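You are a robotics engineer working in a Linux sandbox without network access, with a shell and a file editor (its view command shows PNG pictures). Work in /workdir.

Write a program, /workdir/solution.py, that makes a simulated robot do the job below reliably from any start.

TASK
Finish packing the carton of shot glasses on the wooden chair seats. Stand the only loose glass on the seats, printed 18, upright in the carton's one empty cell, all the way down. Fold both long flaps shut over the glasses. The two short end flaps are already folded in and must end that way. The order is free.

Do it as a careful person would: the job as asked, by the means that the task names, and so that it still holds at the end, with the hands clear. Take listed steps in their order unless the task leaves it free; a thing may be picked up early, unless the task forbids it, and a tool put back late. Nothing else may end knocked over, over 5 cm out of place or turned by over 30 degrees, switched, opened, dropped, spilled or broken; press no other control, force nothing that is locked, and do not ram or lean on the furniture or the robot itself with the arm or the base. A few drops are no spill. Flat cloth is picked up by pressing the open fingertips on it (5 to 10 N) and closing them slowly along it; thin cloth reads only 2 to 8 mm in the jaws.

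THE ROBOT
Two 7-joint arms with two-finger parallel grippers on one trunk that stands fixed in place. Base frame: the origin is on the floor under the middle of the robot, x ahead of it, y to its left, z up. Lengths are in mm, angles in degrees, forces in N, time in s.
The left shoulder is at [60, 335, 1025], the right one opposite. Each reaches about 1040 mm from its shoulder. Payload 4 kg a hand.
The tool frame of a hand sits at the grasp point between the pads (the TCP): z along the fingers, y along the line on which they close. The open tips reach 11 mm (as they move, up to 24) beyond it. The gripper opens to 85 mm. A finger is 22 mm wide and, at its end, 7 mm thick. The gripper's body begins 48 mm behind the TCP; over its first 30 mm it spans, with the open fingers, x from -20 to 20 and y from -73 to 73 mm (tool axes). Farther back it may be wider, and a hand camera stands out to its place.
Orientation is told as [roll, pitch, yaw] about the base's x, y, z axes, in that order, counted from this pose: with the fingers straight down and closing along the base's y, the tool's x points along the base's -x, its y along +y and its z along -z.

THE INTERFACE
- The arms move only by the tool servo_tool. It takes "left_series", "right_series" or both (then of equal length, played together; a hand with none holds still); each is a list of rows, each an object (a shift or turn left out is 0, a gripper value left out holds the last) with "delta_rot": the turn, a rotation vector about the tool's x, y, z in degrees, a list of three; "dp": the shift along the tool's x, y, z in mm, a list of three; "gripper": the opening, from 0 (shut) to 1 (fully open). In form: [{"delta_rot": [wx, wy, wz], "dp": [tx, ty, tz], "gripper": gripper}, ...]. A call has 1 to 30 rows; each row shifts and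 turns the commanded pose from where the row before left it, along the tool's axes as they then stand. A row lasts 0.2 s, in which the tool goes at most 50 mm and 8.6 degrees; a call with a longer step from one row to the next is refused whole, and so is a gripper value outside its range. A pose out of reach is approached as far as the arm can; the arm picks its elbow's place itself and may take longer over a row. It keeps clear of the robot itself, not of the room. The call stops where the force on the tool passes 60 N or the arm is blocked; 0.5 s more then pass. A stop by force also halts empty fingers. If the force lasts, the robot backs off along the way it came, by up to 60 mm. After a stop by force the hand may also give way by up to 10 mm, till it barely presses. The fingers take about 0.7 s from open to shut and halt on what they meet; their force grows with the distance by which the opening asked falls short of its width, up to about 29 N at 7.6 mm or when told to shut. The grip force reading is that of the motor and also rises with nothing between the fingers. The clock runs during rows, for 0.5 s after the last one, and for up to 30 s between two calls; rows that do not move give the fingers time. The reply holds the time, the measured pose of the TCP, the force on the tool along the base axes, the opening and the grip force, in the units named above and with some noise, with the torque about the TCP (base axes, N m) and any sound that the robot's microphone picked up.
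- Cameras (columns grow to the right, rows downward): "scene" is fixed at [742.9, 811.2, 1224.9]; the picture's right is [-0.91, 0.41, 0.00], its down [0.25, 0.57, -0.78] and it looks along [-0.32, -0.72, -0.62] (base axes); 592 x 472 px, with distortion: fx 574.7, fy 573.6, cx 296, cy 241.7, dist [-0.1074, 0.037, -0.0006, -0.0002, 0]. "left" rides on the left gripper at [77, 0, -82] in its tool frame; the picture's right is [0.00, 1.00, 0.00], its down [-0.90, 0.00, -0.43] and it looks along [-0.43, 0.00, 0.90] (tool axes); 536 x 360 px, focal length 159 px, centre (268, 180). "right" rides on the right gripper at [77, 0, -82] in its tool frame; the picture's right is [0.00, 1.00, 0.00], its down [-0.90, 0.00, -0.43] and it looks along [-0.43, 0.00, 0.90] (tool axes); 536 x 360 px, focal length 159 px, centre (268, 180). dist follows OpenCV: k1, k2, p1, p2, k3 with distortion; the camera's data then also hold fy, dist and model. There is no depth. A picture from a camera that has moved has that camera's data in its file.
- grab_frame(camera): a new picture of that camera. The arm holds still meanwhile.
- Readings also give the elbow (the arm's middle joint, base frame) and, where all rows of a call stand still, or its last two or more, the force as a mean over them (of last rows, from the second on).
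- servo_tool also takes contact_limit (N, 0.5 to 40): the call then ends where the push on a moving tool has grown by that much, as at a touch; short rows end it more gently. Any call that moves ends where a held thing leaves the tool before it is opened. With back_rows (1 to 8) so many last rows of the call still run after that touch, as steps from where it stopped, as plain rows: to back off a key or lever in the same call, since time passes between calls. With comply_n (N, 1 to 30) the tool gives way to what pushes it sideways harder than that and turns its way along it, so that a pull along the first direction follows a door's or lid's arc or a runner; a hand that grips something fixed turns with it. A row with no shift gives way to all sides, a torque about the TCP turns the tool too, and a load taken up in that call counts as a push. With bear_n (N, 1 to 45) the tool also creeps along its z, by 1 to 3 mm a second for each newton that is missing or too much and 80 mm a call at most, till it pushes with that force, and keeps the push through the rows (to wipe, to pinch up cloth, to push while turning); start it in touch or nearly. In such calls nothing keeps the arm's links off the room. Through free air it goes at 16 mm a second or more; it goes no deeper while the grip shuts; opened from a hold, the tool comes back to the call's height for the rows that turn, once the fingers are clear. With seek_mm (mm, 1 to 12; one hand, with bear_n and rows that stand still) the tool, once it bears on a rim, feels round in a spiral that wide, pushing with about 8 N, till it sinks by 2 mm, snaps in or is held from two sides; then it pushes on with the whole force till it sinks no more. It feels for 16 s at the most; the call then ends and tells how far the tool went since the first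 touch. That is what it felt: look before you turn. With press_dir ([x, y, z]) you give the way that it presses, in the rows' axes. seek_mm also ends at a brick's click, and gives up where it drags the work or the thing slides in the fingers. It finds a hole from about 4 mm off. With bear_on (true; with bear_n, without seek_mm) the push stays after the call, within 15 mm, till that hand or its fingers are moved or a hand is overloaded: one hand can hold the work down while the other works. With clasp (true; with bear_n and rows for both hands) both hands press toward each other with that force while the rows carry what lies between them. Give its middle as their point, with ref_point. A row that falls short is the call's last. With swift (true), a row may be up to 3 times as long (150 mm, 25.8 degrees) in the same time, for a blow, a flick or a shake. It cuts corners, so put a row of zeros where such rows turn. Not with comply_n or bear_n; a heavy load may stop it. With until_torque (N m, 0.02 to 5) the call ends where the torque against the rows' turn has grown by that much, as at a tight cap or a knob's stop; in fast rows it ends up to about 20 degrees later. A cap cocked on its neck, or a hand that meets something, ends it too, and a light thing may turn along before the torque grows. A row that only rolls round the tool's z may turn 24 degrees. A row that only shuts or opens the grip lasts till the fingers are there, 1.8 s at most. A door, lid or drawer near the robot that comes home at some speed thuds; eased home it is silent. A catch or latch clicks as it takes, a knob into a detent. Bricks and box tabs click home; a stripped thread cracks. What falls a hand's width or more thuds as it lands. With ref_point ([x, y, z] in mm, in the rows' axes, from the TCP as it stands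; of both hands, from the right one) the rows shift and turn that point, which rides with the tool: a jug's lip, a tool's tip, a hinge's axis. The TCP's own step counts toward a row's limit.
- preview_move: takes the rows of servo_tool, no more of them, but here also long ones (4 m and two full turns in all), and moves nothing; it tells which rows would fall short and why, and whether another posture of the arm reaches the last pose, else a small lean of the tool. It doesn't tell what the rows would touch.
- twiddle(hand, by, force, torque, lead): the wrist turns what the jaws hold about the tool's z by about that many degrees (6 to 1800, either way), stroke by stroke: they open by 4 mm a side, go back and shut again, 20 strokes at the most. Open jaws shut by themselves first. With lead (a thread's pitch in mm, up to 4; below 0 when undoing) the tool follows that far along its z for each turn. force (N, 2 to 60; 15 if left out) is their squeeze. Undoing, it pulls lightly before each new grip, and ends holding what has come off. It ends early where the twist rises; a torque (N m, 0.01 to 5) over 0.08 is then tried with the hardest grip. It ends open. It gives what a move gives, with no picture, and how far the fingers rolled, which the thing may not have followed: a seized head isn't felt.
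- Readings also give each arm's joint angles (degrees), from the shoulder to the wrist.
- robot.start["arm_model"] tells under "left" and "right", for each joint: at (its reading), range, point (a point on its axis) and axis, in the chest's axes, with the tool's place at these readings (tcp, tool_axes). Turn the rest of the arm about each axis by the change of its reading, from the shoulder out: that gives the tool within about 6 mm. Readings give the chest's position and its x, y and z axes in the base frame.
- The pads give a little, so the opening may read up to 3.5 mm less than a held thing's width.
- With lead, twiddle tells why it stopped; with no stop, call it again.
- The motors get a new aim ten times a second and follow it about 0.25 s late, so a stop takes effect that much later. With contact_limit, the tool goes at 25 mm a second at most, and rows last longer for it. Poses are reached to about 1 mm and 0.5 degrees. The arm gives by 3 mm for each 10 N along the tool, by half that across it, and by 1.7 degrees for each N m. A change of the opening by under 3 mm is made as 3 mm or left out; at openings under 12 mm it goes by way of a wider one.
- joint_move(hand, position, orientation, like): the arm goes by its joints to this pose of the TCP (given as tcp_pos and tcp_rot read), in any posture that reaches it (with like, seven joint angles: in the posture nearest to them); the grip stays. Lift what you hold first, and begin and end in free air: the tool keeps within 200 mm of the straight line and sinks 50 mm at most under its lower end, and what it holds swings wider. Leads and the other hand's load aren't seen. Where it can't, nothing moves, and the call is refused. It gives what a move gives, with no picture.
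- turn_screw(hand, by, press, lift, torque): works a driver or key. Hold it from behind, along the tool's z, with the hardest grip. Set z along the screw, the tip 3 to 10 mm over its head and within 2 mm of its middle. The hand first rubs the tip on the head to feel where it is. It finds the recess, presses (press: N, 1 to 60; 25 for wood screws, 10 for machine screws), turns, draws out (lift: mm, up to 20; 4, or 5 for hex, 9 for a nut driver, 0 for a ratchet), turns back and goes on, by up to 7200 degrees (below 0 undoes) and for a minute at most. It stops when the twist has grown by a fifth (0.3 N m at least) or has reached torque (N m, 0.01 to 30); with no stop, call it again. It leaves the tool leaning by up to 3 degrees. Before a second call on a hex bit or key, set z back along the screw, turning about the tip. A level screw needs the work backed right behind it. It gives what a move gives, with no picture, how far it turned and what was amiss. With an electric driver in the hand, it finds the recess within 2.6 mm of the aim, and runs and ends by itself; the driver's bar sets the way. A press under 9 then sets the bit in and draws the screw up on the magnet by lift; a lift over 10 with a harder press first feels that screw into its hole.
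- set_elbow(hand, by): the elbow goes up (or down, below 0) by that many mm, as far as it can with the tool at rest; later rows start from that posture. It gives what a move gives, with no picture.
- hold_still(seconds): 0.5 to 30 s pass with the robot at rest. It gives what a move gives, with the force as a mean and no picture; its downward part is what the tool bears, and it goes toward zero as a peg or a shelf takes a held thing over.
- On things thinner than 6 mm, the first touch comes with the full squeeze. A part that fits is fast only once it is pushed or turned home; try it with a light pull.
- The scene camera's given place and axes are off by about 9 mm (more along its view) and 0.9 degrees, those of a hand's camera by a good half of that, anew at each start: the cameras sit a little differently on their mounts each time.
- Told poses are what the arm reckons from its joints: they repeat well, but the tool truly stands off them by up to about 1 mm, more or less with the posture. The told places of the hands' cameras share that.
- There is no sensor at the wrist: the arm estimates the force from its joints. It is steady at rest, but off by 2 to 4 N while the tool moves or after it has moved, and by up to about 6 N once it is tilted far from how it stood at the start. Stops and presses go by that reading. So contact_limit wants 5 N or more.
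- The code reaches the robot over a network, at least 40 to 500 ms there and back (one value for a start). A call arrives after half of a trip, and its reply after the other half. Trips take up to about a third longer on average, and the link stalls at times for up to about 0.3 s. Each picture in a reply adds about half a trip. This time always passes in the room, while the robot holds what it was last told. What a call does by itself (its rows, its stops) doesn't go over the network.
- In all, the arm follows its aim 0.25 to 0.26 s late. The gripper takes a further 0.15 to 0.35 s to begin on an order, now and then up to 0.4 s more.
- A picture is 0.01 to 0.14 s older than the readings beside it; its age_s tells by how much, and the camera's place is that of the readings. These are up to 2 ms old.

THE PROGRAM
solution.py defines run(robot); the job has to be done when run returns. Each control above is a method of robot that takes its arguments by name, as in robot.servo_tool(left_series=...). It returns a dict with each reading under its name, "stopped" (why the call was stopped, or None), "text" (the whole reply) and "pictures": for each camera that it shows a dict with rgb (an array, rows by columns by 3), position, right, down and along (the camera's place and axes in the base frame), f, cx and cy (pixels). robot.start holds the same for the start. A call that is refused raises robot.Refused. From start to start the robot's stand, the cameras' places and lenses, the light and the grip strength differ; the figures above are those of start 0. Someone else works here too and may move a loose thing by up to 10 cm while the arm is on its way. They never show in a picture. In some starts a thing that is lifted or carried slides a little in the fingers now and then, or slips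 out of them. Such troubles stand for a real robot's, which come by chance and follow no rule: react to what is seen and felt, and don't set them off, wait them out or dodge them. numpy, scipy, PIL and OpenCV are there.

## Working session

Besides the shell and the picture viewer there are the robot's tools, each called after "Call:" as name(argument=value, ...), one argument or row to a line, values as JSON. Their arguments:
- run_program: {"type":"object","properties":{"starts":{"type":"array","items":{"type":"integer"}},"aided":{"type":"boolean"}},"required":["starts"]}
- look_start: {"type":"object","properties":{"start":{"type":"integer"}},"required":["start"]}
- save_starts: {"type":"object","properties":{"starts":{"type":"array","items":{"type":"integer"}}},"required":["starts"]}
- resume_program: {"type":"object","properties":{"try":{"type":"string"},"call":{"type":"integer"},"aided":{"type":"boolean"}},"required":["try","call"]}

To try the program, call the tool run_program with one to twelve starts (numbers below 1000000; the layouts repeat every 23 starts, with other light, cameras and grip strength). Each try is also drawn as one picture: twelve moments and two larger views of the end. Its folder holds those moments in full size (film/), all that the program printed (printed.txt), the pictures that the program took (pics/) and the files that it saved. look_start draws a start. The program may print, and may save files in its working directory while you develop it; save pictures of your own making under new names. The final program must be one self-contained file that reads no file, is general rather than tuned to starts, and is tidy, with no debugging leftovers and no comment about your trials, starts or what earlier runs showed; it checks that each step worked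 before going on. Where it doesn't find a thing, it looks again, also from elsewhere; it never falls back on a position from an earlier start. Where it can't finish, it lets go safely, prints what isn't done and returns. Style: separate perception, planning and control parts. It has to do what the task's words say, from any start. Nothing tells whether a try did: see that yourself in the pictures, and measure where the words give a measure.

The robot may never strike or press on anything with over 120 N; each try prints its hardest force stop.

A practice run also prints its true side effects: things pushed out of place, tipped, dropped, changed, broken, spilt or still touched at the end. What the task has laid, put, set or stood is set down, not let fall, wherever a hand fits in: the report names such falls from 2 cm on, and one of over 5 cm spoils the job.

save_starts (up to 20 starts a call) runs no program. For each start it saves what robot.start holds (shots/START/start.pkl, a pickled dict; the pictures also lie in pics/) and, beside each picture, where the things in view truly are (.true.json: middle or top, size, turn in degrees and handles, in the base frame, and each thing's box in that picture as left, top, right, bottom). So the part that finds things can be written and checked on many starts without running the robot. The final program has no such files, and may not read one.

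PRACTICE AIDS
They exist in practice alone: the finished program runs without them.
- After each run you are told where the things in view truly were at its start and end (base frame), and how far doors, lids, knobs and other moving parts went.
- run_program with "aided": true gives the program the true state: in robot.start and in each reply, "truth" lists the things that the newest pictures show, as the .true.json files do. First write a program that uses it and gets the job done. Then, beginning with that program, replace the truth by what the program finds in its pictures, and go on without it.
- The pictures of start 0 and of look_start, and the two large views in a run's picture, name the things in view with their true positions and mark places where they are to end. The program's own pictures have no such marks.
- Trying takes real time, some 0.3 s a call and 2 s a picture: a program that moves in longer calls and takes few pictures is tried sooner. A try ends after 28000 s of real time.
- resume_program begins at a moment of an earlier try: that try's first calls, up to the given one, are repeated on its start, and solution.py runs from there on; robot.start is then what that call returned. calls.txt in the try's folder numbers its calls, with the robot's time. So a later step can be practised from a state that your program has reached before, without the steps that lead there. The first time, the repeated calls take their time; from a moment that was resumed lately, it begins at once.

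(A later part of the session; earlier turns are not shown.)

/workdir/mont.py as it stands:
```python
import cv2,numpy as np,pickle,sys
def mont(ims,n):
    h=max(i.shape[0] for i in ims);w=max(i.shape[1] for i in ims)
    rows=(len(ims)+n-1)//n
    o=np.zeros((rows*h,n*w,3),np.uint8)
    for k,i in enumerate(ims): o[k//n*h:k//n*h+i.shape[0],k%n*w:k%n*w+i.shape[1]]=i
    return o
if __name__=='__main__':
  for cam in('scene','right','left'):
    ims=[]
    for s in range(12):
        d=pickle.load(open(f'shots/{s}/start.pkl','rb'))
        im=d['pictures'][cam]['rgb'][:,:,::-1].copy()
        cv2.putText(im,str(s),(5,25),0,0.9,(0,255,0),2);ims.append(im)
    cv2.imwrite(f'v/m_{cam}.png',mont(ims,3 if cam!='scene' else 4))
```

Call:
run_program(
  starts=[0,1,3,4,5,6,7,8],
  aided=true,
)

```text
start 0: the program ran to its end; ended at 82 s after 61 calls; force stops 0; side effects: none; picture: runs/006_start0/film.png
truly, at the start (base frame, mm): glass middle [490.0, -250.0, 413.0], turned 180.0 degrees; carton b wide flap middle [540.0, -32.0, 499.0], turned to 112.0 degrees (shut 0.0, open 170.0); carton b narrow flap middle [540.0, 166.0, 483.0], turned to 112.0 degrees (shut 0.0, open 170.0); ring light head middle [652.0, -385.0, 813.0], turned to 0.0 degrees (shut -55.0, open 8.0); carton b near dust flap middle [449.0, 70.0, 450.0], turned to -0.0 degrees (shut 0.0, open 125.0); glass middle [458.0, 125.0, 416.0], turned 120.0 degrees; glass middle [513.0, 125.0, 416.0], turned 37.0 degrees; glass middle [568.0, 125.0, 416.0], turned -109.0 degrees; glass middle [458.0, 70.0, 416.0], turned -144.0 degrees; divider middle [540.0, 70.0, 413.0], turned 180.0 degrees; glass middle [623.0, 125.0, 416.0], turned 33.0 degrees; carton b far dust flap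 middle [631.0, 70.0, 450.0], turned to -0.0 degrees (shut 0.0, open 125.0); carton middle [540.0, 70.0, 416.0], turned 180.0 degrees; glass middle [568.0, 70.0, 416.0], turned -118.0 degrees; smallest bag pack middle [733.0, 275.0, 438.0]; short bag pack middle [720.0, 270.0, 422.0], turned -94.0 degrees
truly, at the end (base frame, mm): carton b wide flap middle [540.0, 36.0, 452.0], turned to -0.0 degrees (shut 0.0, open 170.0); carton b narrow flap middle [540.0, 120.0, 452.0], turned to -0.0 degrees (shut 0.0, open 170.0); ring light head middle [652.0, -385.0, 813.0], turned to 0.0 degrees (shut -55.0, open 8.0); glass middle [645.0, 600.0, 781.0], turned -85.0 degrees; glass middle [715.0, 600.0, 781.0], turned -73.0 degrees; right wooden chair middle [660.0, -289.0, 495.0], turned 178.0 degrees; smallest bag pack middle [733.0, 275.0, 438.0]; ring light middle [678.0, -359.0, 556.0], turned 180.0 degrees; carton b near dust flap middle [449.0, 70.0, 450.0], turned to -0.0 degrees (shut 0.0, open 125.0); short bag pack middle [720.0, 270.0, 422.0], turned -94.0 degrees; medium bag pack middle [710.0, 267.0, 406.0], turned -88.0 degrees; ring light power button middle [634.0, -372.0, 406.0], slid to -0.0 (shut 0.0, open 2.0); long bag pack middle [706.0, 265.0, 390.0], turned -92.0 degrees; left wooden chair middle [678.0, 134.0, 495.0], turned 178.0 degrees; carton middle [540.0, 70.0, 416.0], turned 180.0 degrees
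truly, parts that move: carton b wide flap turns from 0 (shut) to 170 (open) degrees: 112 at the start, -0 to 112 on the way, -0 at the end; carton b narrow flap turns from 0 (shut) to 170 (open) degrees: 112 at the start, -0 to 112 on the way, -0 at the end; ring light head turns from -55 (shut) to 8 (open) degrees: 0 at the start, 0 to 0 on the way, 0 at the end; carton b near dust flap turns from 0 (shut) to 125 (open) degrees: -0 at the start, -0 to -0 on the way, -0 at the end; carton b far dust flap turns from 0 (shut) to 125 (open) degrees: -0 at the start, -0 to -0 on the way, -0 at the end; ring light power button slides from 0 (shut) to 2 (open) mm: -0 at the start, -0 to -0 on the way, -0 at the end
['g[0, -1, 41]t0o48.9', 'l[0, 0, 36]t0o48.9', 'c[0, 0, 29]t0o48.3', 'd[0, 0, 30]t0o48.3', 529.3, ([513.0, 70.0, 416.0], 0), (477.3, {'wid': -0.0, 'nar': 112.0}), (476.3, {'wid': -0.0, 'nar': -0.0})]

start 1: the program ran to its end; ended at 33 s after 31 calls; force stops 0; side effects: none; picture: runs/006_start1/film.png
truly, at the start (base frame, mm): glass middle [440.0, -200.0, 413.0], turned 180.0 degrees; carton B second row middle cell top [463.0, 120.0, 385.0], turned 180.0 degrees; carton b wide flap middle [490.0, 18.0, 499.0], turned to 112.0 degrees (shut 0.0, open 170.0); carton b narrow flap middle [490.0, 216.0, 483.0], turned to 112.0 degrees (shut 0.0, open 170.0); ring light head middle [602.0, -335.0, 813.0], turned to 0.0 degrees (shut -55.0, open 8.0); right wooden chair middle [610.0, -239.0, 495.0], turned 178.0 degrees; ring light middle [628.0, -309.0, 556.0], turned 180.0 degrees; carton b near dust flap middle [399.0, 120.0, 450.0], turned to -0.0 degrees (shut 0.0, open 125.0); glass middle [463.0, 175.0, 416.0], turned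 37.0 degrees; glass middle [408.0, 175.0, 416.0], turned 120.0 degrees; glass middle [518.0, 175.0, 416.0], turned -109.0 degrees; carton b far dust flap middle [581.0, 120.0, 450.0], turned to -0.0 degrees (shut 0.0, open 125.0); glass middle [573.0, 175.0, 416.0], turned 33.0 degrees; divider middle [490.0, 120.0, 413.0], turned 180.0 degrees; ring light power button middle [584.0, -322.0, 406.0], slid to -0.0 (shut 0.0, open 2.0); glass middle [408.0, 120.0, 416.0], turned -144.0 degrees
truly, at the end (base frame, mm): glass middle [436.0, -205.0, 413.0], turned -180.0 degrees; carton B second row middle cell top [463.0, 120.0, 385.0], turned 180.0 degrees; carton b wide flap middle [490.0, 18.0, 499.0], turned to 112.0 degrees (shut 0.0, open 170.0); carton b narrow flap middle [490.0, 216.0, 483.0], turned to 112.0 degrees (shut 0.0, open 170.0); glass middle [463.0, 65.0, 416.0], turned -173.0 degrees; glass middle [518.0, 65.0, 416.0], turned -115.0 degrees; glass middle [408.0, 65.0, 416.0], turned -18.0 degrees; carton b near dust flap middle [399.0, 120.0, 450.0], turned to -0.0 degrees (shut 0.0, open 125.0); glass middle [573.0, 65.0, 416.0], turned -33.0 degrees; carton b far dust flap middle [581.0, 120.0, 450.0], turned to -0.0 degrees (shut 0.0, open 125.0); divider middle [490.0, 120.0, 413.0], turned 180.0 degrees; glass middle [518.0, 120.0, 416.0], turned -118.0 degrees; carton middle [490.0, 120.0, 416.0], turned 180.0 degrees; glass middle [408.0, 120.0, 416.0], turned -144.0 degrees; right wooden chair middle [610.0, -239.0, 495.0], turned 178.0 degrees; ring light head middle [602.0, -335.0, 813.0], turned to 0.0 degrees (shut -55.0, open 8.0)
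truly, parts that move: carton b wide flap turns from 0 (shut) to 170 (open) degrees: 112 at the start, 112 to 112 on the way, 112 at the end; carton b narrow flap turns from 0 (shut) to 170 (open) degrees: 112 at the start, 112 to 112 on the way, 112 at the end; ring light head turns from -55 (shut) to 8 (open) degrees: 0 at the start, 0 to 0 on the way, 0 at the end; carton b near dust flap turns from 0 (shut) to 125 (open) degrees: -0 at the start, -0 to -0 on the way, -0 at the end; carton b far dust flap turns from 0 (shut) to 125 (open) degrees: -0 at the start, -0 to -0 on the way, -0 at the end; ring light power button slides from 0 (shut) to 2 (open) mm: -0 at the start, -0 to -0 on the way, -0 at the end
['g[0, 0, 41]t0o48.8', 'l[-1, -5, 130]t0o26.0stopped in row 5 (right hand): the held thing left the tool; the commanded pose is now the', 'c[38, -38, 213]t0o26.0']

start 3: the program ran to its end; ended at 75 s after 61 calls; force stops 0; side effects: none; picture: runs/006_start3/film.png
truly, at the start (base frame, mm): glass middle [490.0, -250.0, 413.0], turned 180.0 degrees; carton B second row middle cell top [513.0, 70.0, 385.0], turned 180.0 degrees; carton b wide flap middle [540.0, -32.0, 499.0], turned to 112.0 degrees (shut 0.0, open 170.0); carton b narrow flap middle [540.0, 166.0, 483.0], turned to 112.0 degrees (shut 0.0, open 170.0); ring light head middle [652.0, -385.0, 813.0], turned to 0.0 degrees (shut -55.0, open 8.0); carton b near dust flap middle [449.0, 70.0, 450.0], turned to -0.0 degrees (shut 0.0, open 125.0); glass middle [513.0, 125.0, 416.0], turned 37.0 degrees; glass middle [458.0, 125.0, 416.0], turned 120.0 degrees; glass middle [568.0, 125.0, 416.0], turned -109.0 degrees; carton b far dust flap middle [631.0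, 70.0, 450.0], turned to -0.0 degrees (shut 0.0, open 125.0); divider middle [540.0, 70.0, 413.0], turned 180.0 degrees; glass middle [458.0, 70.0, 416.0], turned -144.0 degrees; glass middle [623.0, 125.0, 416.0], turned 33.0 degrees; glass middle [568.0, 70.0, 416.0], turned -118.0 degrees; carton middle [540.0, 70.0, 416.0], turned 180.0 degrees; glass middle [623.0, 70.0, 416.0], turned 96.0 degrees
truly, at the end (base frame, mm): glass middle [512.0, 69.0, 416.0], turned -180.0 degrees; carton b wide flap middle [540.0, 36.0, 452.0], turned to -0.0 degrees (shut 0.0, open 170.0); carton b narrow flap middle [540.0, 120.0, 452.0], turned to -0.0 degrees (shut 0.0, open 170.0); ring light head middle [652.0, -385.0, 813.0], turned to 0.0 degrees (shut -55.0, open 8.0); right wooden chair middle [660.0, -289.0, 495.0], turned 178.0 degrees; smallest bag pack middle [733.0, 275.0, 438.0]; ring light middle [678.0, -359.0, 556.0], turned 180.0 degrees; short bag pack middle [720.0, 270.0, 422.0], turned -94.0 degrees; medium bag pack middle [710.0, 267.0, 406.0], turned -88.0 degrees; carton b far dust flap middle [631.0, 70.0, 450.0], turned to -0.0 degrees (shut 0.0, open 125.0); ring light power button middle [634.0, -372.0, 406.0], slid to -0.0 (shut 0.0, open 2.0); long bag pack middle [706.0, 265.0, 390.0], turned -92.0 degrees; left wooden chair middle [678.0, 134.0, 495.0], turned 178.0 degrees; carton middle [540.0, 70.0, 416.0], turned 180.0 degrees
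truly, parts that move: carton b wide flap turns from 0 (shut) to 170 (open) degrees: 112 at the start, -0 to 112 on the way, -0 at the end; carton b narrow flap turns from 0 (shut) to 170 (open) degrees: 112 at the start, -0 to 112 on the way, -0 at the end; ring light head turns from -55 (shut) to 8 (open) degrees: 0 at the start, 0 to 0 on the way, 0 at the end; carton b near dust flap turns from 0 (shut) to 125 (open) degrees: -0 at the start, -0 to -0 on the way, -0 at the end; carton b far dust flap turns from 0 (shut) to 125 (open) degrees: -0 at the start, -0 to -0 on the way, -0 at the end; ring light power button slides from 0 (shut) to 2 (open) mm: -0 at the start, -0 to -0 on the way, -0 at the end
['g[0, 0, 41]t0o48.6', 'l[0, -1, 42]t0o48.6', 'c[-1, -1, 41]t0o48.6', 'd[-1, -1, 36]t0o48.6', 462.6, ([512.0, 69.0, 416.0], 0), (477.4, {'wid': -0.0, 'nar': 112.0}), (477.1, {'wid': -0.0, 'nar': -0.0})]

start 4: the program ran to its end; ended at 87 s after 63 calls; force stops 0; side effects: none; picture: runs/006_start4/film.png
truly, at the start (base frame, mm): glass middle [440.0, -200.0, 413.0], turned 180.0 degrees; carton B second row middle cell top [463.0, 120.0, 385.0], turned 180.0 degrees; carton b wide flap middle [490.0, 18.0, 499.0], turned to 112.0 degrees (shut 0.0, open 170.0); carton b narrow flap middle [490.0, 216.0, 483.0], turned to 112.0 degrees (shut 0.0, open 170.0); ring light head middle [602.0, -335.0, 813.0], turned to 0.0 degrees (shut -55.0, open 8.0); smallest bag pack middle [683.0, 325.0, 438.0]; short bag pack middle [670.0, 320.0, 422.0], turned -94.0 degrees; medium bag pack middle [660.0, 317.0, 406.0], turned -88.0 degrees; long bag pack middle [656.0, 315.0, 390.0], turned -92.0 degrees; right wooden chair middle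 [610.0, -239.0, 495.0], turned 178.0 degrees; left wooden chair middle [628.0, 184.0, 495.0], turned 178.0 degrees; ring light middle [628.0, -309.0, 556.0], turned 180.0 degrees; glass middle [518.0, 175.0, 416.0], turned -109.0 degrees; glass middle [573.0, 175.0, 416.0], turned 33.0 degrees; glass middle [463.0, 175.0, 416.0], turned 37.0 degrees; carton b far dust flap middle [581.0, 120.0, 450.0], turned to -0.0 degrees (shut 0.0, open 125.0)
truly, at the end (base frame, mm): carton b wide flap middle [490.0, 86.0, 452.0], turned to -0.0 degrees (shut 0.0, open 170.0); carton b narrow flap middle [490.0, 170.0, 452.0], turned to -0.0 degrees (shut 0.0, open 170.0); ring light head middle [602.0, -335.0, 813.0], turned to 0.0 degrees (shut -55.0, open 8.0); right wooden chair middle [610.0, -239.0, 495.0], turned 178.0 degrees; smallest bag pack middle [683.0, 325.0, 438.0]; ring light middle [628.0, -309.0, 556.0], turned 180.0 degrees; short bag pack middle [670.0, 320.0, 422.0], turned -94.0 degrees; medium bag pack middle [660.0, 317.0, 406.0], turned -88.0 degrees; long bag pack middle [656.0, 315.0, 390.0], turned -92.0 degrees; ring light power button middle [584.0, -322.0, 406.0], slid to -0.0 (shut 0.0, open 2.0); left wooden chair middle [628.0, 184.0, 495.0], turned 178.0 degrees; carton middle [490.0, 120.0, 416.0], turned 180.0 degrees
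truly, parts that move: carton b wide flap turns from 0 (shut) to 170 (open) degrees: 112 at the start, -0 to 112 on the way, -0 at the end; carton b narrow flap turns from 0 (shut) to 170 (open) degrees: 112 at the start, -0 to 112 on the way, -0 at the end; ring light head turns from -55 (shut) to 8 (open) degrees: 0 at the start, 0 to 0 on the way, 0 at the end; carton b far dust flap turns from 0 (shut) to 125 (open) degrees: -0 at the start, -0 to -0 on the way, -0 at the end; carton b near dust flap turns from 0 (shut) to 125 (open) degrees: -0 at the start, -0 to -0 on the way, -0 at the end; ring light power button slides from 0 (shut) to 2 (open) mm: -0 at the start, -0 to -0 on the way, -0 at the end
['moved at 35: [ -2. -54.   0.]', 'g[-1, 0, 42]t0o49.9', 'l[-1, 0, 41]t0o49.9', 'c[0, 0, 41]t0o49.9', 'd[0, 0, 42]t0o49.9', 461.9, ([464.0, 120.0, 416.0], 0), (477.2, {'wid': -0.0, 'nar': 112.0}), (477.7, {'wid': -0.0, 'nar': -0.0})]

start 5: the program ran to its end; ended at 94 s after 63 calls; force stops 0; side effects: none; picture: runs/006_start5/film.png
truly, at the start (base frame, mm): glass middle [490.0, -200.0, 413.0], turned 180.0 degrees; carton B second row middle cell top [513.0, 120.0, 385.0], turned 180.0 degrees; carton b wide flap middle [540.0, 18.0, 499.0], turned to 112.0 degrees (shut 0.0, open 170.0); carton b narrow flap middle [540.0, 216.0, 483.0], turned to 112.0 degrees (shut 0.0, open 170.0); ring light head middle [652.0, -335.0, 813.0], turned to 0.0 degrees (shut -55.0, open 8.0); carton b near dust flap middle [449.0, 120.0, 450.0], turned to -0.0 degrees (shut 0.0, open 125.0); glass middle [458.0, 175.0, 416.0], turned 120.0 degrees; glass middle [513.0, 175.0, 416.0], turned 37.0 degrees; glass middle [568.0, 175.0,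 416.0], turned -109.0 degrees; carton b far dust flap middle [631.0, 120.0, 450.0], turned to -0.0 degrees (shut 0.0, open 125.0); glass middle [458.0, 120.0, 416.0], turned -144.0 degrees; divider middle [540.0, 120.0, 413.0], turned 180.0 degrees; glass middle [568.0, 120.0, 416.0], turned -118.0 degrees; carton middle [540.0, 120.0, 416.0], turned 180.0 degrees; glass middle [623.0, 175.0, 416.0], turned 33.0 degrees; glass middle [513.0, 65.0, 416.0], turned -173.0 degrees
truly, at the end (base frame, mm): carton b wide flap middle [540.0, 86.0, 452.0], turned to -0.0 degrees (shut 0.0, open 170.0); carton b narrow flap middle [540.0, 170.0, 452.0], turned to -0.0 degrees (shut 0.0, open 170.0); ring light head middle [652.0, -335.0, 813.0], turned to 0.1 degrees (shut -55.0, open 8.0); right wooden chair middle [660.0, -239.0, 495.0], turned 178.0 degrees; smallest bag pack middle [733.0, 325.0, 438.0]; carton b near dust flap middle [449.0, 120.0, 450.0], turned to -0.0 degrees (shut 0.0, open 125.0); ring light middle [678.0, -309.0, 556.0], turned 180.0 degrees; short bag pack middle [720.0, 320.0, 422.0], turned -94.0 degrees; medium bag pack middle [710.0, 317.0, 406.0], turned -88.0 degrees; ring light power button middle [634.0, -322.0, 406.0], slid to -0.0 (shut 0.0, open 2.0); long bag pack middle [706.0, 315.0, 390.0], turned -92.0 degrees; divider middle [540.0, 120.0, 413.0], turned 180.0 degrees; left wooden chair middle [678.0, 184.0, 495.0], turned 178.0 degrees; carton middle [540.0, 120.0, 416.0], turned 180.0 degrees
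truly, parts that move: carton b wide flap turns from 0 (shut) to 170 (open) degrees: 112 at the start, -0 to 112 on the way, -0 at the end; carton b narrow flap turns from 0 (shut) to 170 (open) degrees: 112 at the start, -0 to 112 on the way, -0 at the end; ring light head turns from -55 (shut) to 8 (open) degrees: 0 at the start, 0 to 0.1 on the way, 0.1 at the end; carton b near dust flap turns from 0 (shut) to 125 (open) degrees: -0 at the start, -0 to -0 on the way, -0 at the end; carton b far dust flap turns from 0 (shut) to 125 (open) degrees: -0 at the start, -0 to -0 on the way, -0 at the end; ring light power button slides from 0 (shut) to 2 (open) mm: -0 at the start, -0 to -0 on the way, -0 at the end
['moved at 35: [83. 30.  0.]', 'g[-1, 0, 42]t0o49.7', 'l[0, -1, 42]t0o49.7', 'c[-1, -1, 42]t0o49.7', 'd[-1, 0, 42]t0o49.7', 462.2, ([512.0, 119.0, 416.0], 0), (477.5, {'wid': -0.0, 'nar': 112.0}), (477.4, {'wid': -0.0, 'nar': -0.0})]

start 6: the program ran to its end; ended at 91 s after 61 calls; force stops 0; side effects: none; picture: runs/006_start6/film.png
truly, at the start (base frame, mm): glass middle [490.0, -250.0, 413.0], turned 180.0 degrees; carton B second row middle cell top [513.0, 70.0, 385.0], turned 180.0 degrees; carton b wide flap middle [540.0, -32.0, 499.0], turned to 112.0 degrees (shut 0.0, open 170.0); carton b narrow flap middle [540.0, 166.0, 483.0], turned to 112.0 degrees (shut 0.0, open 170.0); glass middle [513.0, 15.0, 416.0], turned -173.0 degrees; glass middle [568.0, 15.0, 416.0], turned -115.0 degrees; glass middle [458.0, 15.0, 416.0], turned -18.0 degrees; carton b near dust flap middle [449.0, 70.0, 450.0], turned to -0.0 degrees (shut 0.0, open 125.0); glass middle [623.0, 15.0, 416.0], turned -33.0 degrees; carton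 b far dust flap middle [631.0, 70.0, 450.0], turned to -0.0 degrees (shut 0.0, open 125.0); right wooden chair middle [660.0, -289.0, 495.0], turned 178.0 degrees; divider middle [540.0, 70.0, 413.0], turned 180.0 degrees; glass middle [568.0, 70.0, 416.0], turned -118.0 degrees; carton middle [540.0, 70.0, 416.0], turned 180.0 degrees; glass middle [458.0, 70.0, 416.0], turned -144.0 degrees; glass middle [623.0, 70.0, 416.0], turned 96.0 degrees
truly, at the end (base frame, mm): glass middle [511.0, 70.0, 416.0], turned 180.0 degrees; carton B second row middle cell top [513.0, 70.0, 385.0], turned 180.0 degrees; carton b wide flap middle [540.0, 36.0, 452.0], turned to -0.0 degrees (shut 0.0, open 170.0); carton b narrow flap middle [540.0, 120.0, 452.0], turned to -0.0 degrees (shut 0.0, open 170.0); right wooden chair middle [660.0, -289.0, 495.0], turned 178.0 degrees; smallest bag pack middle [733.0, 275.0, 438.0]; carton b near dust flap middle [449.0, 70.0, 450.0], turned to -0.0 degrees (shut 0.0, open 125.0); ring light middle [678.0, -359.0, 556.0], turned 180.0 degrees; short bag pack middle [720.0, 270.0, 422.0], turned -94.0 degrees; medium bag pack middle [710.0, 267.0, 406.0], turned -88.0 degrees; carton b far dust flap middle [631.0, 70.0, 450.0], turned to -0.0 degrees (shut 0.0, open 125.0); ring light power button middle [634.0, -372.0, 406.0], slid to -0.0 (shut 0.0, open 2.0); long bag pack middle [706.0, 265.0, 390.0], turned -92.0 degrees; left wooden chair middle [678.0, 134.0, 495.0], turned 178.0 degrees; glass middle [568.0, 70.0, 416.0], turned -118.0 degrees; carton middle [540.0, 70.0, 416.0], turned 180.0 degrees
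truly, parts that move: carton b wide flap turns from 0 (shut) to 170 (open) degrees: 112 at the start, -0 to 112 on the way, -0 at the end; carton b narrow flap turns from 0 (shut) to 170 (open) degrees: 112 at the start, -0 to 112 on the way, -0 at the end; carton b near dust flap turns from 0 (shut) to 125 (open) degrees: -0 at the start, -0 to -0 on the way, -0 at the end; carton b far dust flap turns from 0 (shut) to 125 (open) degrees: -0 at the start, -0 to -0 on the way, -0 at the end; ring light power button slides from 0 (shut) to 2 (open) mm: -0 at the start, -0 to -0 on the way, -0 at the end
['g[0, 0, 41]t0o48.7', 'l[1, 0, 41]t0o48.7', 'c[1, 0, 41]t0o48.7', 'd[0, 0, 41]t0o48.7', 462.6, ([511.0, 70.0, 416.0], 0), (477.4, {'wid': -0.0, 'nar': 112.0}), (477.1, {'wid': -0.0, 'nar': -0.0})]

start 7: the program ran to its end; ended at 77 s after 61 calls; force stops 0; side effects: none; picture: runs/006_start7/film.png
truly, at the start (base frame, mm): glass middle [440.0, -200.0, 413.0], turned 180.0 degrees; carton B second row middle cell top [463.0, 120.0, 385.0], turned 180.0 degrees; carton b wide flap middle [490.0, 18.0, 499.0], turned to 112.0 degrees (shut 0.0, open 170.0); carton b narrow flap middle [490.0, 216.0, 483.0], turned to 112.0 degrees (shut 0.0, open 170.0); ring light head middle [602.0, -335.0, 813.0], turned to 0.0 degrees (shut -55.0, open 8.0); smallest bag pack middle [683.0, 325.0, 438.0]; short bag pack middle [670.0, 320.0, 422.0], turned -94.0 degrees; medium bag pack middle [660.0, 317.0, 406.0], turned -88.0 degrees; right wooden chair middle [610.0, -239.0, 495.0], turned 178.0 degrees; long bag pack middle [656.0, 315.0, 390.0], turned -92.0 degrees; ring light middle [628.0, -309.0, 556.0], turned 180.0 degrees; glass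 middle [518.0, 65.0, 416.0], turned -115.0 degrees; glass middle [518.0, 175.0, 416.0], turned -109.0 degrees; glass middle [573.0, 65.0, 416.0], turned -33.0 degrees; carton b far dust flap middle [581.0, 120.0, 450.0], turned to -0.0 degrees (shut 0.0, open 125.0); glass middle [573.0, 175.0, 416.0], turned 33.0 degrees
truly, at the end (base frame, mm): carton b wide flap middle [490.0, 86.0, 452.0], turned to -0.0 degrees (shut 0.0, open 170.0); carton b narrow flap middle [490.0, 170.0, 452.0], turned to -0.0 degrees (shut 0.0, open 170.0); ring light head middle [602.0, -335.0, 813.0], turned to 0.0 degrees (shut -55.0, open 8.0); right wooden chair middle [610.0, -239.0, 495.0], turned 178.0 degrees; smallest bag pack middle [683.0, 325.0, 438.0]; carton b near dust flap middle [399.0, 120.0, 450.0], turned to -0.0 degrees (shut 0.0, open 125.0); ring light middle [628.0, -309.0, 556.0], turned 180.0 degrees; short bag pack middle [670.0, 320.0, 422.0], turned -94.0 degrees; medium bag pack middle [660.0, 317.0, 406.0], turned -88.0 degrees; ring light power button middle [584.0, -322.0, 406.0], slid to -0.0 (shut 0.0, open 2.0); long bag pack middle [656.0, 315.0, 390.0], turned -92.0 degrees; left wooden chair middle [628.0, 184.0, 495.0], turned 178.0 degrees; carton middle [490.0, 120.0, 416.0], turned 180.0 degrees
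truly, parts that move: carton b wide flap turns from 0 (shut) to 170 (open) degrees: 112 at the start, -0 to 112 on the way, -0 at the end; carton b narrow flap turns from 0 (shut) to 170 (open) degrees: 112 at the start, -0 to 112 on the way, -0 at the end; ring light head turns from -55 (shut) to 8 (open) degrees: 0 at the start, 0 to 0 on the way, 0 at the end; carton b far dust flap turns from 0 (shut) to 125 (open) degrees: -0 at the start, -0 to -0 on the way, -0 at the end; ring light power button slides from 0 (shut) to 2 (open) mm: -0 at the start, -0 to -0 on the way, -0 at the end; carton b near dust flap turns from 0 (shut) to 125 (open) degrees: -0 at the start, -0 to -0 on the way, -0 at the end
['g[-1, 0, 41]t0o48.9', 'l[0, 0, 42]t0o48.9', 'c[0, 0, 41]t0o48.9', 'd[-1, 0, 41]t0o48.9', 462.3, ([463.0, 119.0, 416.0], 0), (477.3, {'wid': -0.0, 'nar': 112.0}), (477.4, {'wid': -0.0, 'nar': -0.0})]

start 8: the program ran to its end; ended at 79 s after 61 calls; force stops 0; side effects: none; picture: runs/006_start8/film.png
truly, at the start (base frame, mm): glass middle [490.0, -200.0, 413.0], turned 180.0 degrees; carton B second row middle cell top [513.0, 120.0, 385.0], turned 180.0 degrees; carton b wide flap middle [540.0, 18.0, 499.0], turned to 112.0 degrees (shut 0.0, open 170.0); carton b narrow flap middle [540.0, 216.0, 483.0], turned to 112.0 degrees (shut 0.0, open 170.0); ring light head middle [652.0, -335.0, 813.0], turned to 0.0 degrees (shut -55.0, open 8.0); carton b near dust flap middle [449.0, 120.0, 450.0], turned to -0.0 degrees (shut 0.0, open 125.0); glass middle [458.0, 175.0, 416.0], turned 120.0 degrees; glass middle [513.0, 175.0, 416.0], turned 37.0 degrees; glass middle [568.0, 175.0, 416.0], turned -109.0 degrees; glass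 middle [458.0, 120.0, 416.0], turned -144.0 degrees; divider middle [540.0, 120.0, 413.0], turned 180.0 degrees; carton b far dust flap middle [631.0, 120.0, 450.0], turned to -0.0 degrees (shut 0.0, open 125.0); carton middle [540.0, 120.0, 416.0], turned 180.0 degrees; glass middle [568.0, 120.0, 416.0], turned -118.0 degrees; glass middle [623.0, 175.0, 416.0], turned 33.0 degrees; glass middle [458.0, 65.0, 416.0], turned -18.0 degrees
truly, at the end (base frame, mm): glass middle [512.0, 120.0, 416.0], turned -180.0 degrees; carton b wide flap middle [540.0, 86.0, 452.0], turned to -0.0 degrees (shut 0.0, open 170.0); carton b narrow flap middle [540.0, 170.0, 452.0], turned to -0.0 degrees (shut 0.0, open 170.0); ring light head middle [652.0, -335.0, 813.0], turned to 0.0 degrees (shut -55.0, open 8.0); right wooden chair middle [660.0, -239.0, 495.0], turned 178.0 degrees; smallest bag pack middle [733.0, 325.0, 438.0]; carton b near dust flap middle [449.0, 120.0, 450.0], turned to -0.0 degrees (shut 0.0, open 125.0); ring light middle [678.0, -309.0, 556.0], turned 180.0 degrees; short bag pack middle [720.0, 320.0, 422.0], turned -94.0 degrees; medium bag pack middle [710.0, 317.0, 406.0], turned -88.0 degrees; carton b far dust flap middle [631.0, 120.0, 450.0], turned to -0.0 degrees (shut 0.0, open 125.0); ring light power button middle [634.0, -322.0, 406.0], slid to -0.0 (shut 0.0, open 2.0); long bag pack middle [706.0, 315.0, 390.0], turned -92.0 degrees; left wooden chair middle [678.0, 184.0, 495.0], turned 178.0 degrees; glass middle [568.0, 120.0, 416.0], turned -118.0 degrees; carton middle [540.0, 120.0, 416.0], turned 180.0 degrees
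truly, parts that move: carton b wide flap turns from 0 (shut) to 170 (open) degrees: 112 at the start, -0 to 112 on the way, -0 at the end; carton b narrow flap turns from 0 (shut) to 170 (open) degrees: 112 at the start, -0 to 112 on the way, -0 at the end; ring light head turns from -55 (shut) to 8 (open) degrees: 0 at the start, 0 to 0 on the way, 0 at the end; carton b near dust flap turns from 0 (shut) to 125 (open) degrees: -0 at the start, -0 to -0 on the way, -0 at the end; carton b far dust flap turns from 0 (shut) to 125 (open) degrees: -0 at the start, -0 to -0 on the way, -0 at the end; ring light power button slides from 0 (shut) to 2 (open) mm: -0 at the start, -0 to -0 on the way, -0 at the end
['g[-1, 0, 40]t0o48.8', 'l[0, 0, 40]t0o48.8', 'c[0, -1, 40]t0o48.8', 'd[-1, 0, 40]t0o48.8', 462.1, ([512.0, 120.0, 416.0], 0), (477.2, {'wid': -0.0, 'nar': 112.0}), (477.0, {'wid': -0.0, 'nar': -0.0})]
```

```bash
cd /workdir; grep -n "t h': 0.1" runs/006_start5/long.txt | head -2 | cut -c1-200; sed -n 9,18p runs/006_start5/long.txt | cut -c1-190; echo; sed -n 16,18p runs/006_start0/long.txt | cut -c1-190; echo;  sed -n 13,15p runs/006_start1/long.txt | cut -c1-190; python3 - <<'E'
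import pickle
for t,c,l,last in pickle.load(open('runs/006_start1/log.pkl','rb')):
    if t=='lifted': print(last['stopped']); print([k for k in last]); print(last['text'][-300:])
E
```

```text
15:[ 573. -170.  629.] -> 38.7 [572.3, -170.4, 628.0] [0.1, 0.2, -45.0] F [0.5, 0.4, -1.9] o 49.7 30.2  [] {'wid': 112.0, 'nar': 112.0, 't h': 0.1}
32:[ 500. -130.  732.] -> 74.9 [498.7, -130.7, 730.7] [-0.1, -0.3, 0.0] F [0.0, 1.6, 0.7] o 84.8 0.0  [] {'wid': -0.0, 'nar': 112.0, 't h': 0.1}
[ 490. -200.  594.] -> 25.2 [490.2, -199.2, 591.0] [0.8, 0.1, -45.1] F [-0.6, 0.5, 0.1] o 85.3 0.0  [] {'wid': 112.0, 'nar': 112.0, 't h': 0.0}
[ 490. -200.  514.] -> 27.0 [490.0, -199.0, 512.5] [0.7, 0.2, -45.1] F [0.0, 0.2, 0.3] o 85.3 0.0  [] {'wid': 112.0, 'nar': 112.0}
[ 490. -200.  479.] -> 28.5 [489.9, -199.0, 477.5] [0.3, -0.1, -45.1] F [0.5, -0.3, 0.4] o 85.3 0.0  [] {'wid': 112.0, 'nar': 112.0}
[ 573. -170.  479.] -> 31.1 [572.1, -169.2, 477.0] [0.3, -0.1, -45.1] F [0.3, -0.1, 1.0] o 85.3 0.0  [] {'wid': 112.0, 'nar': 112.0}
[ 573. -170.  454.] -> 33.4 [573.5, -170.0, 454.6] [0.4, -0.1, -45.1] F [-1.6, -0.1, 0.7] o 85.3 0.1  [] {'wid': 112.0, 'nar': 112.0}
grip -> 35.7 [573.3, -169.7, 454.6] [0.1, 0.2, -45.0] F [-1.1, -0.2, 3.8] o 49.7 31.3  [] {'wid': 112.0, 'nar': 112.0}
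[ 573. -170.  629.] -> 38.7 [572.3, -170.4, 628.0] [0.1, 0.2, -45.0] F [0.5, 0.4, -1.9] o 49.7 30.2  [] {'wid': 112.0, 'nar': 112.0, 't h': 0.1}
[512.5 120.  629. ] -> 41.9 [511.9, 119.9, 627.8] [0.0, 0.0, -45.1] F [-0.6, -0.1, 0.3] o 49.7 31.0  [] {'wid': 112.0, 'nar': 112.0}
[512.5 120.  537. ] -> 44.2 [512.2, 120.3, 536.6] [0.2, 0.2, -45.0] F [-0.8, -0.2, 0.5] o 49.7 30.5  [] {'wid': 112.0, 'nar': 112.0}
[512.5 120.  457. ] -> 49.6 [511.6, 119.9, 462.2] [0.1, 0.2, -45.0] F [-0.6, 0.0, 2.9] o 49.7 30.8 stopped in row 20 (right hand): the force on the tool changed by as mu [] {'wid': 112.0, 'n

[512.5  70.  537. ] -> 38.5 [512.8, 70.2, 537.6] [0.3, 0.0, -44.8] F [2.4, 1.9, 1.5] o 48.3 28.8  [] {'wid': 112.0, 'nar': 112.0}
[512.5  70.  457. ] -> 40.5 [513.1, 69.7, 529.3] [0.3, 0.0, -44.8] F [2.3, 0.7, 2.7] o 48.3 28.7 stopped in row 4 (right hand): the force on the tool changed by as muc [] {'wid': 112.0, 'nar
grip -> 42.4 [513.4, 69.8, 529.4] [-0.2, -0.2, -44.8] F [1.1, 2.1, 1.0] o 56.7 0.0  [] {'wid': 112.0, 'nar': 112.0}

grip -> 25.5 [439.9, -199.8, 453.6] [0.0, 0.0, -45.0] F [-0.2, -1.0, -0.6] o 48.8 23.7  [] {'wid': 112.0, 'nar': 112.0}
[ 440. -200.  629.] -> 27.2 [439.3, -200.6, 542.5] [0.0, 0.0, -45.0] F [-1.0, -1.6, -0.2] o 26.0 0.0 stopped in row 5 (right hand): the held thing left the tool; the comma [] {'wid': 112.0, 
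[462.5 120.  629. ] -> 30.5 [462.0, 120.4, 628.8] [0.0, 0.0, -45.0] F [1.2, 0.4, -1.0] o 26.0 0.1  [] {'wid': 112.0, 'nar': 112.0}
stopped in row 5 (right hand): the held thing left the tool; the commanded pose is now the measured one
['stopped', 'text', 'time_s', 'left_tcp_pos', 'left_tcp_rot', 'left_force', 'left_ft_torque', 'left_opening', 'left_gripper_force', 'left_joint angles', 'left_elbow', 'right_tcp_pos', 'right_tcp_rot', 'right_force', 'right_ft_torque', 'right_opening', 'right_gripper_force', 'right_joint angles', 'right_elbow', "right joints allow a turn about the tool's z of", 'chest position', 'chest axes', 'stopped in row 5 (right hand)', 'truth', 'pictures']
elbow: [437.8, -212.0, 1166.1]
right joints allow a turn about the tool's z of: [360.0, -230.0]
chest position: [-0.1, -0.1, 1024.8]
chest axes: [[1.0, 0.0, 0.0], [0.0, 1.0, 0.0], [0.0, 0.0, 1.0]]
stopped in row 5 (right hand): the held thing left the tool; the commanded pose is now the measured one
```

```bash
cd /workdir; cat > show.py <<'E'
import pickle,sys,cv2,numpy as np
from mont import mont
def load(run):
    return [(t,l['pictures'][c],last,l.get('truth')) for t,c,l,last in pickle.load(open(f'runs/{run}/log.pkl','rb'))]
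if __name__=='__main__':
    ims=[]
    for a in sys.argv[2:]:
        run,tags=a.split(':')
        for t,p,last,_ in load(run):
            if t in tags.split(','):
                im=p['rgb'][:,:,::-1].copy(); cv2.putText(im,t,(5,20),0,0.7,(0,255,0),2); ims.append(im)
    cv2.imwrite('v/a.png',mont(ims,int(sys.argv[1])))
E
python3 show.py 3 006_start5:c0,c2,c3,over,g35,held,above,in,flap
```

```text
(no output)
```

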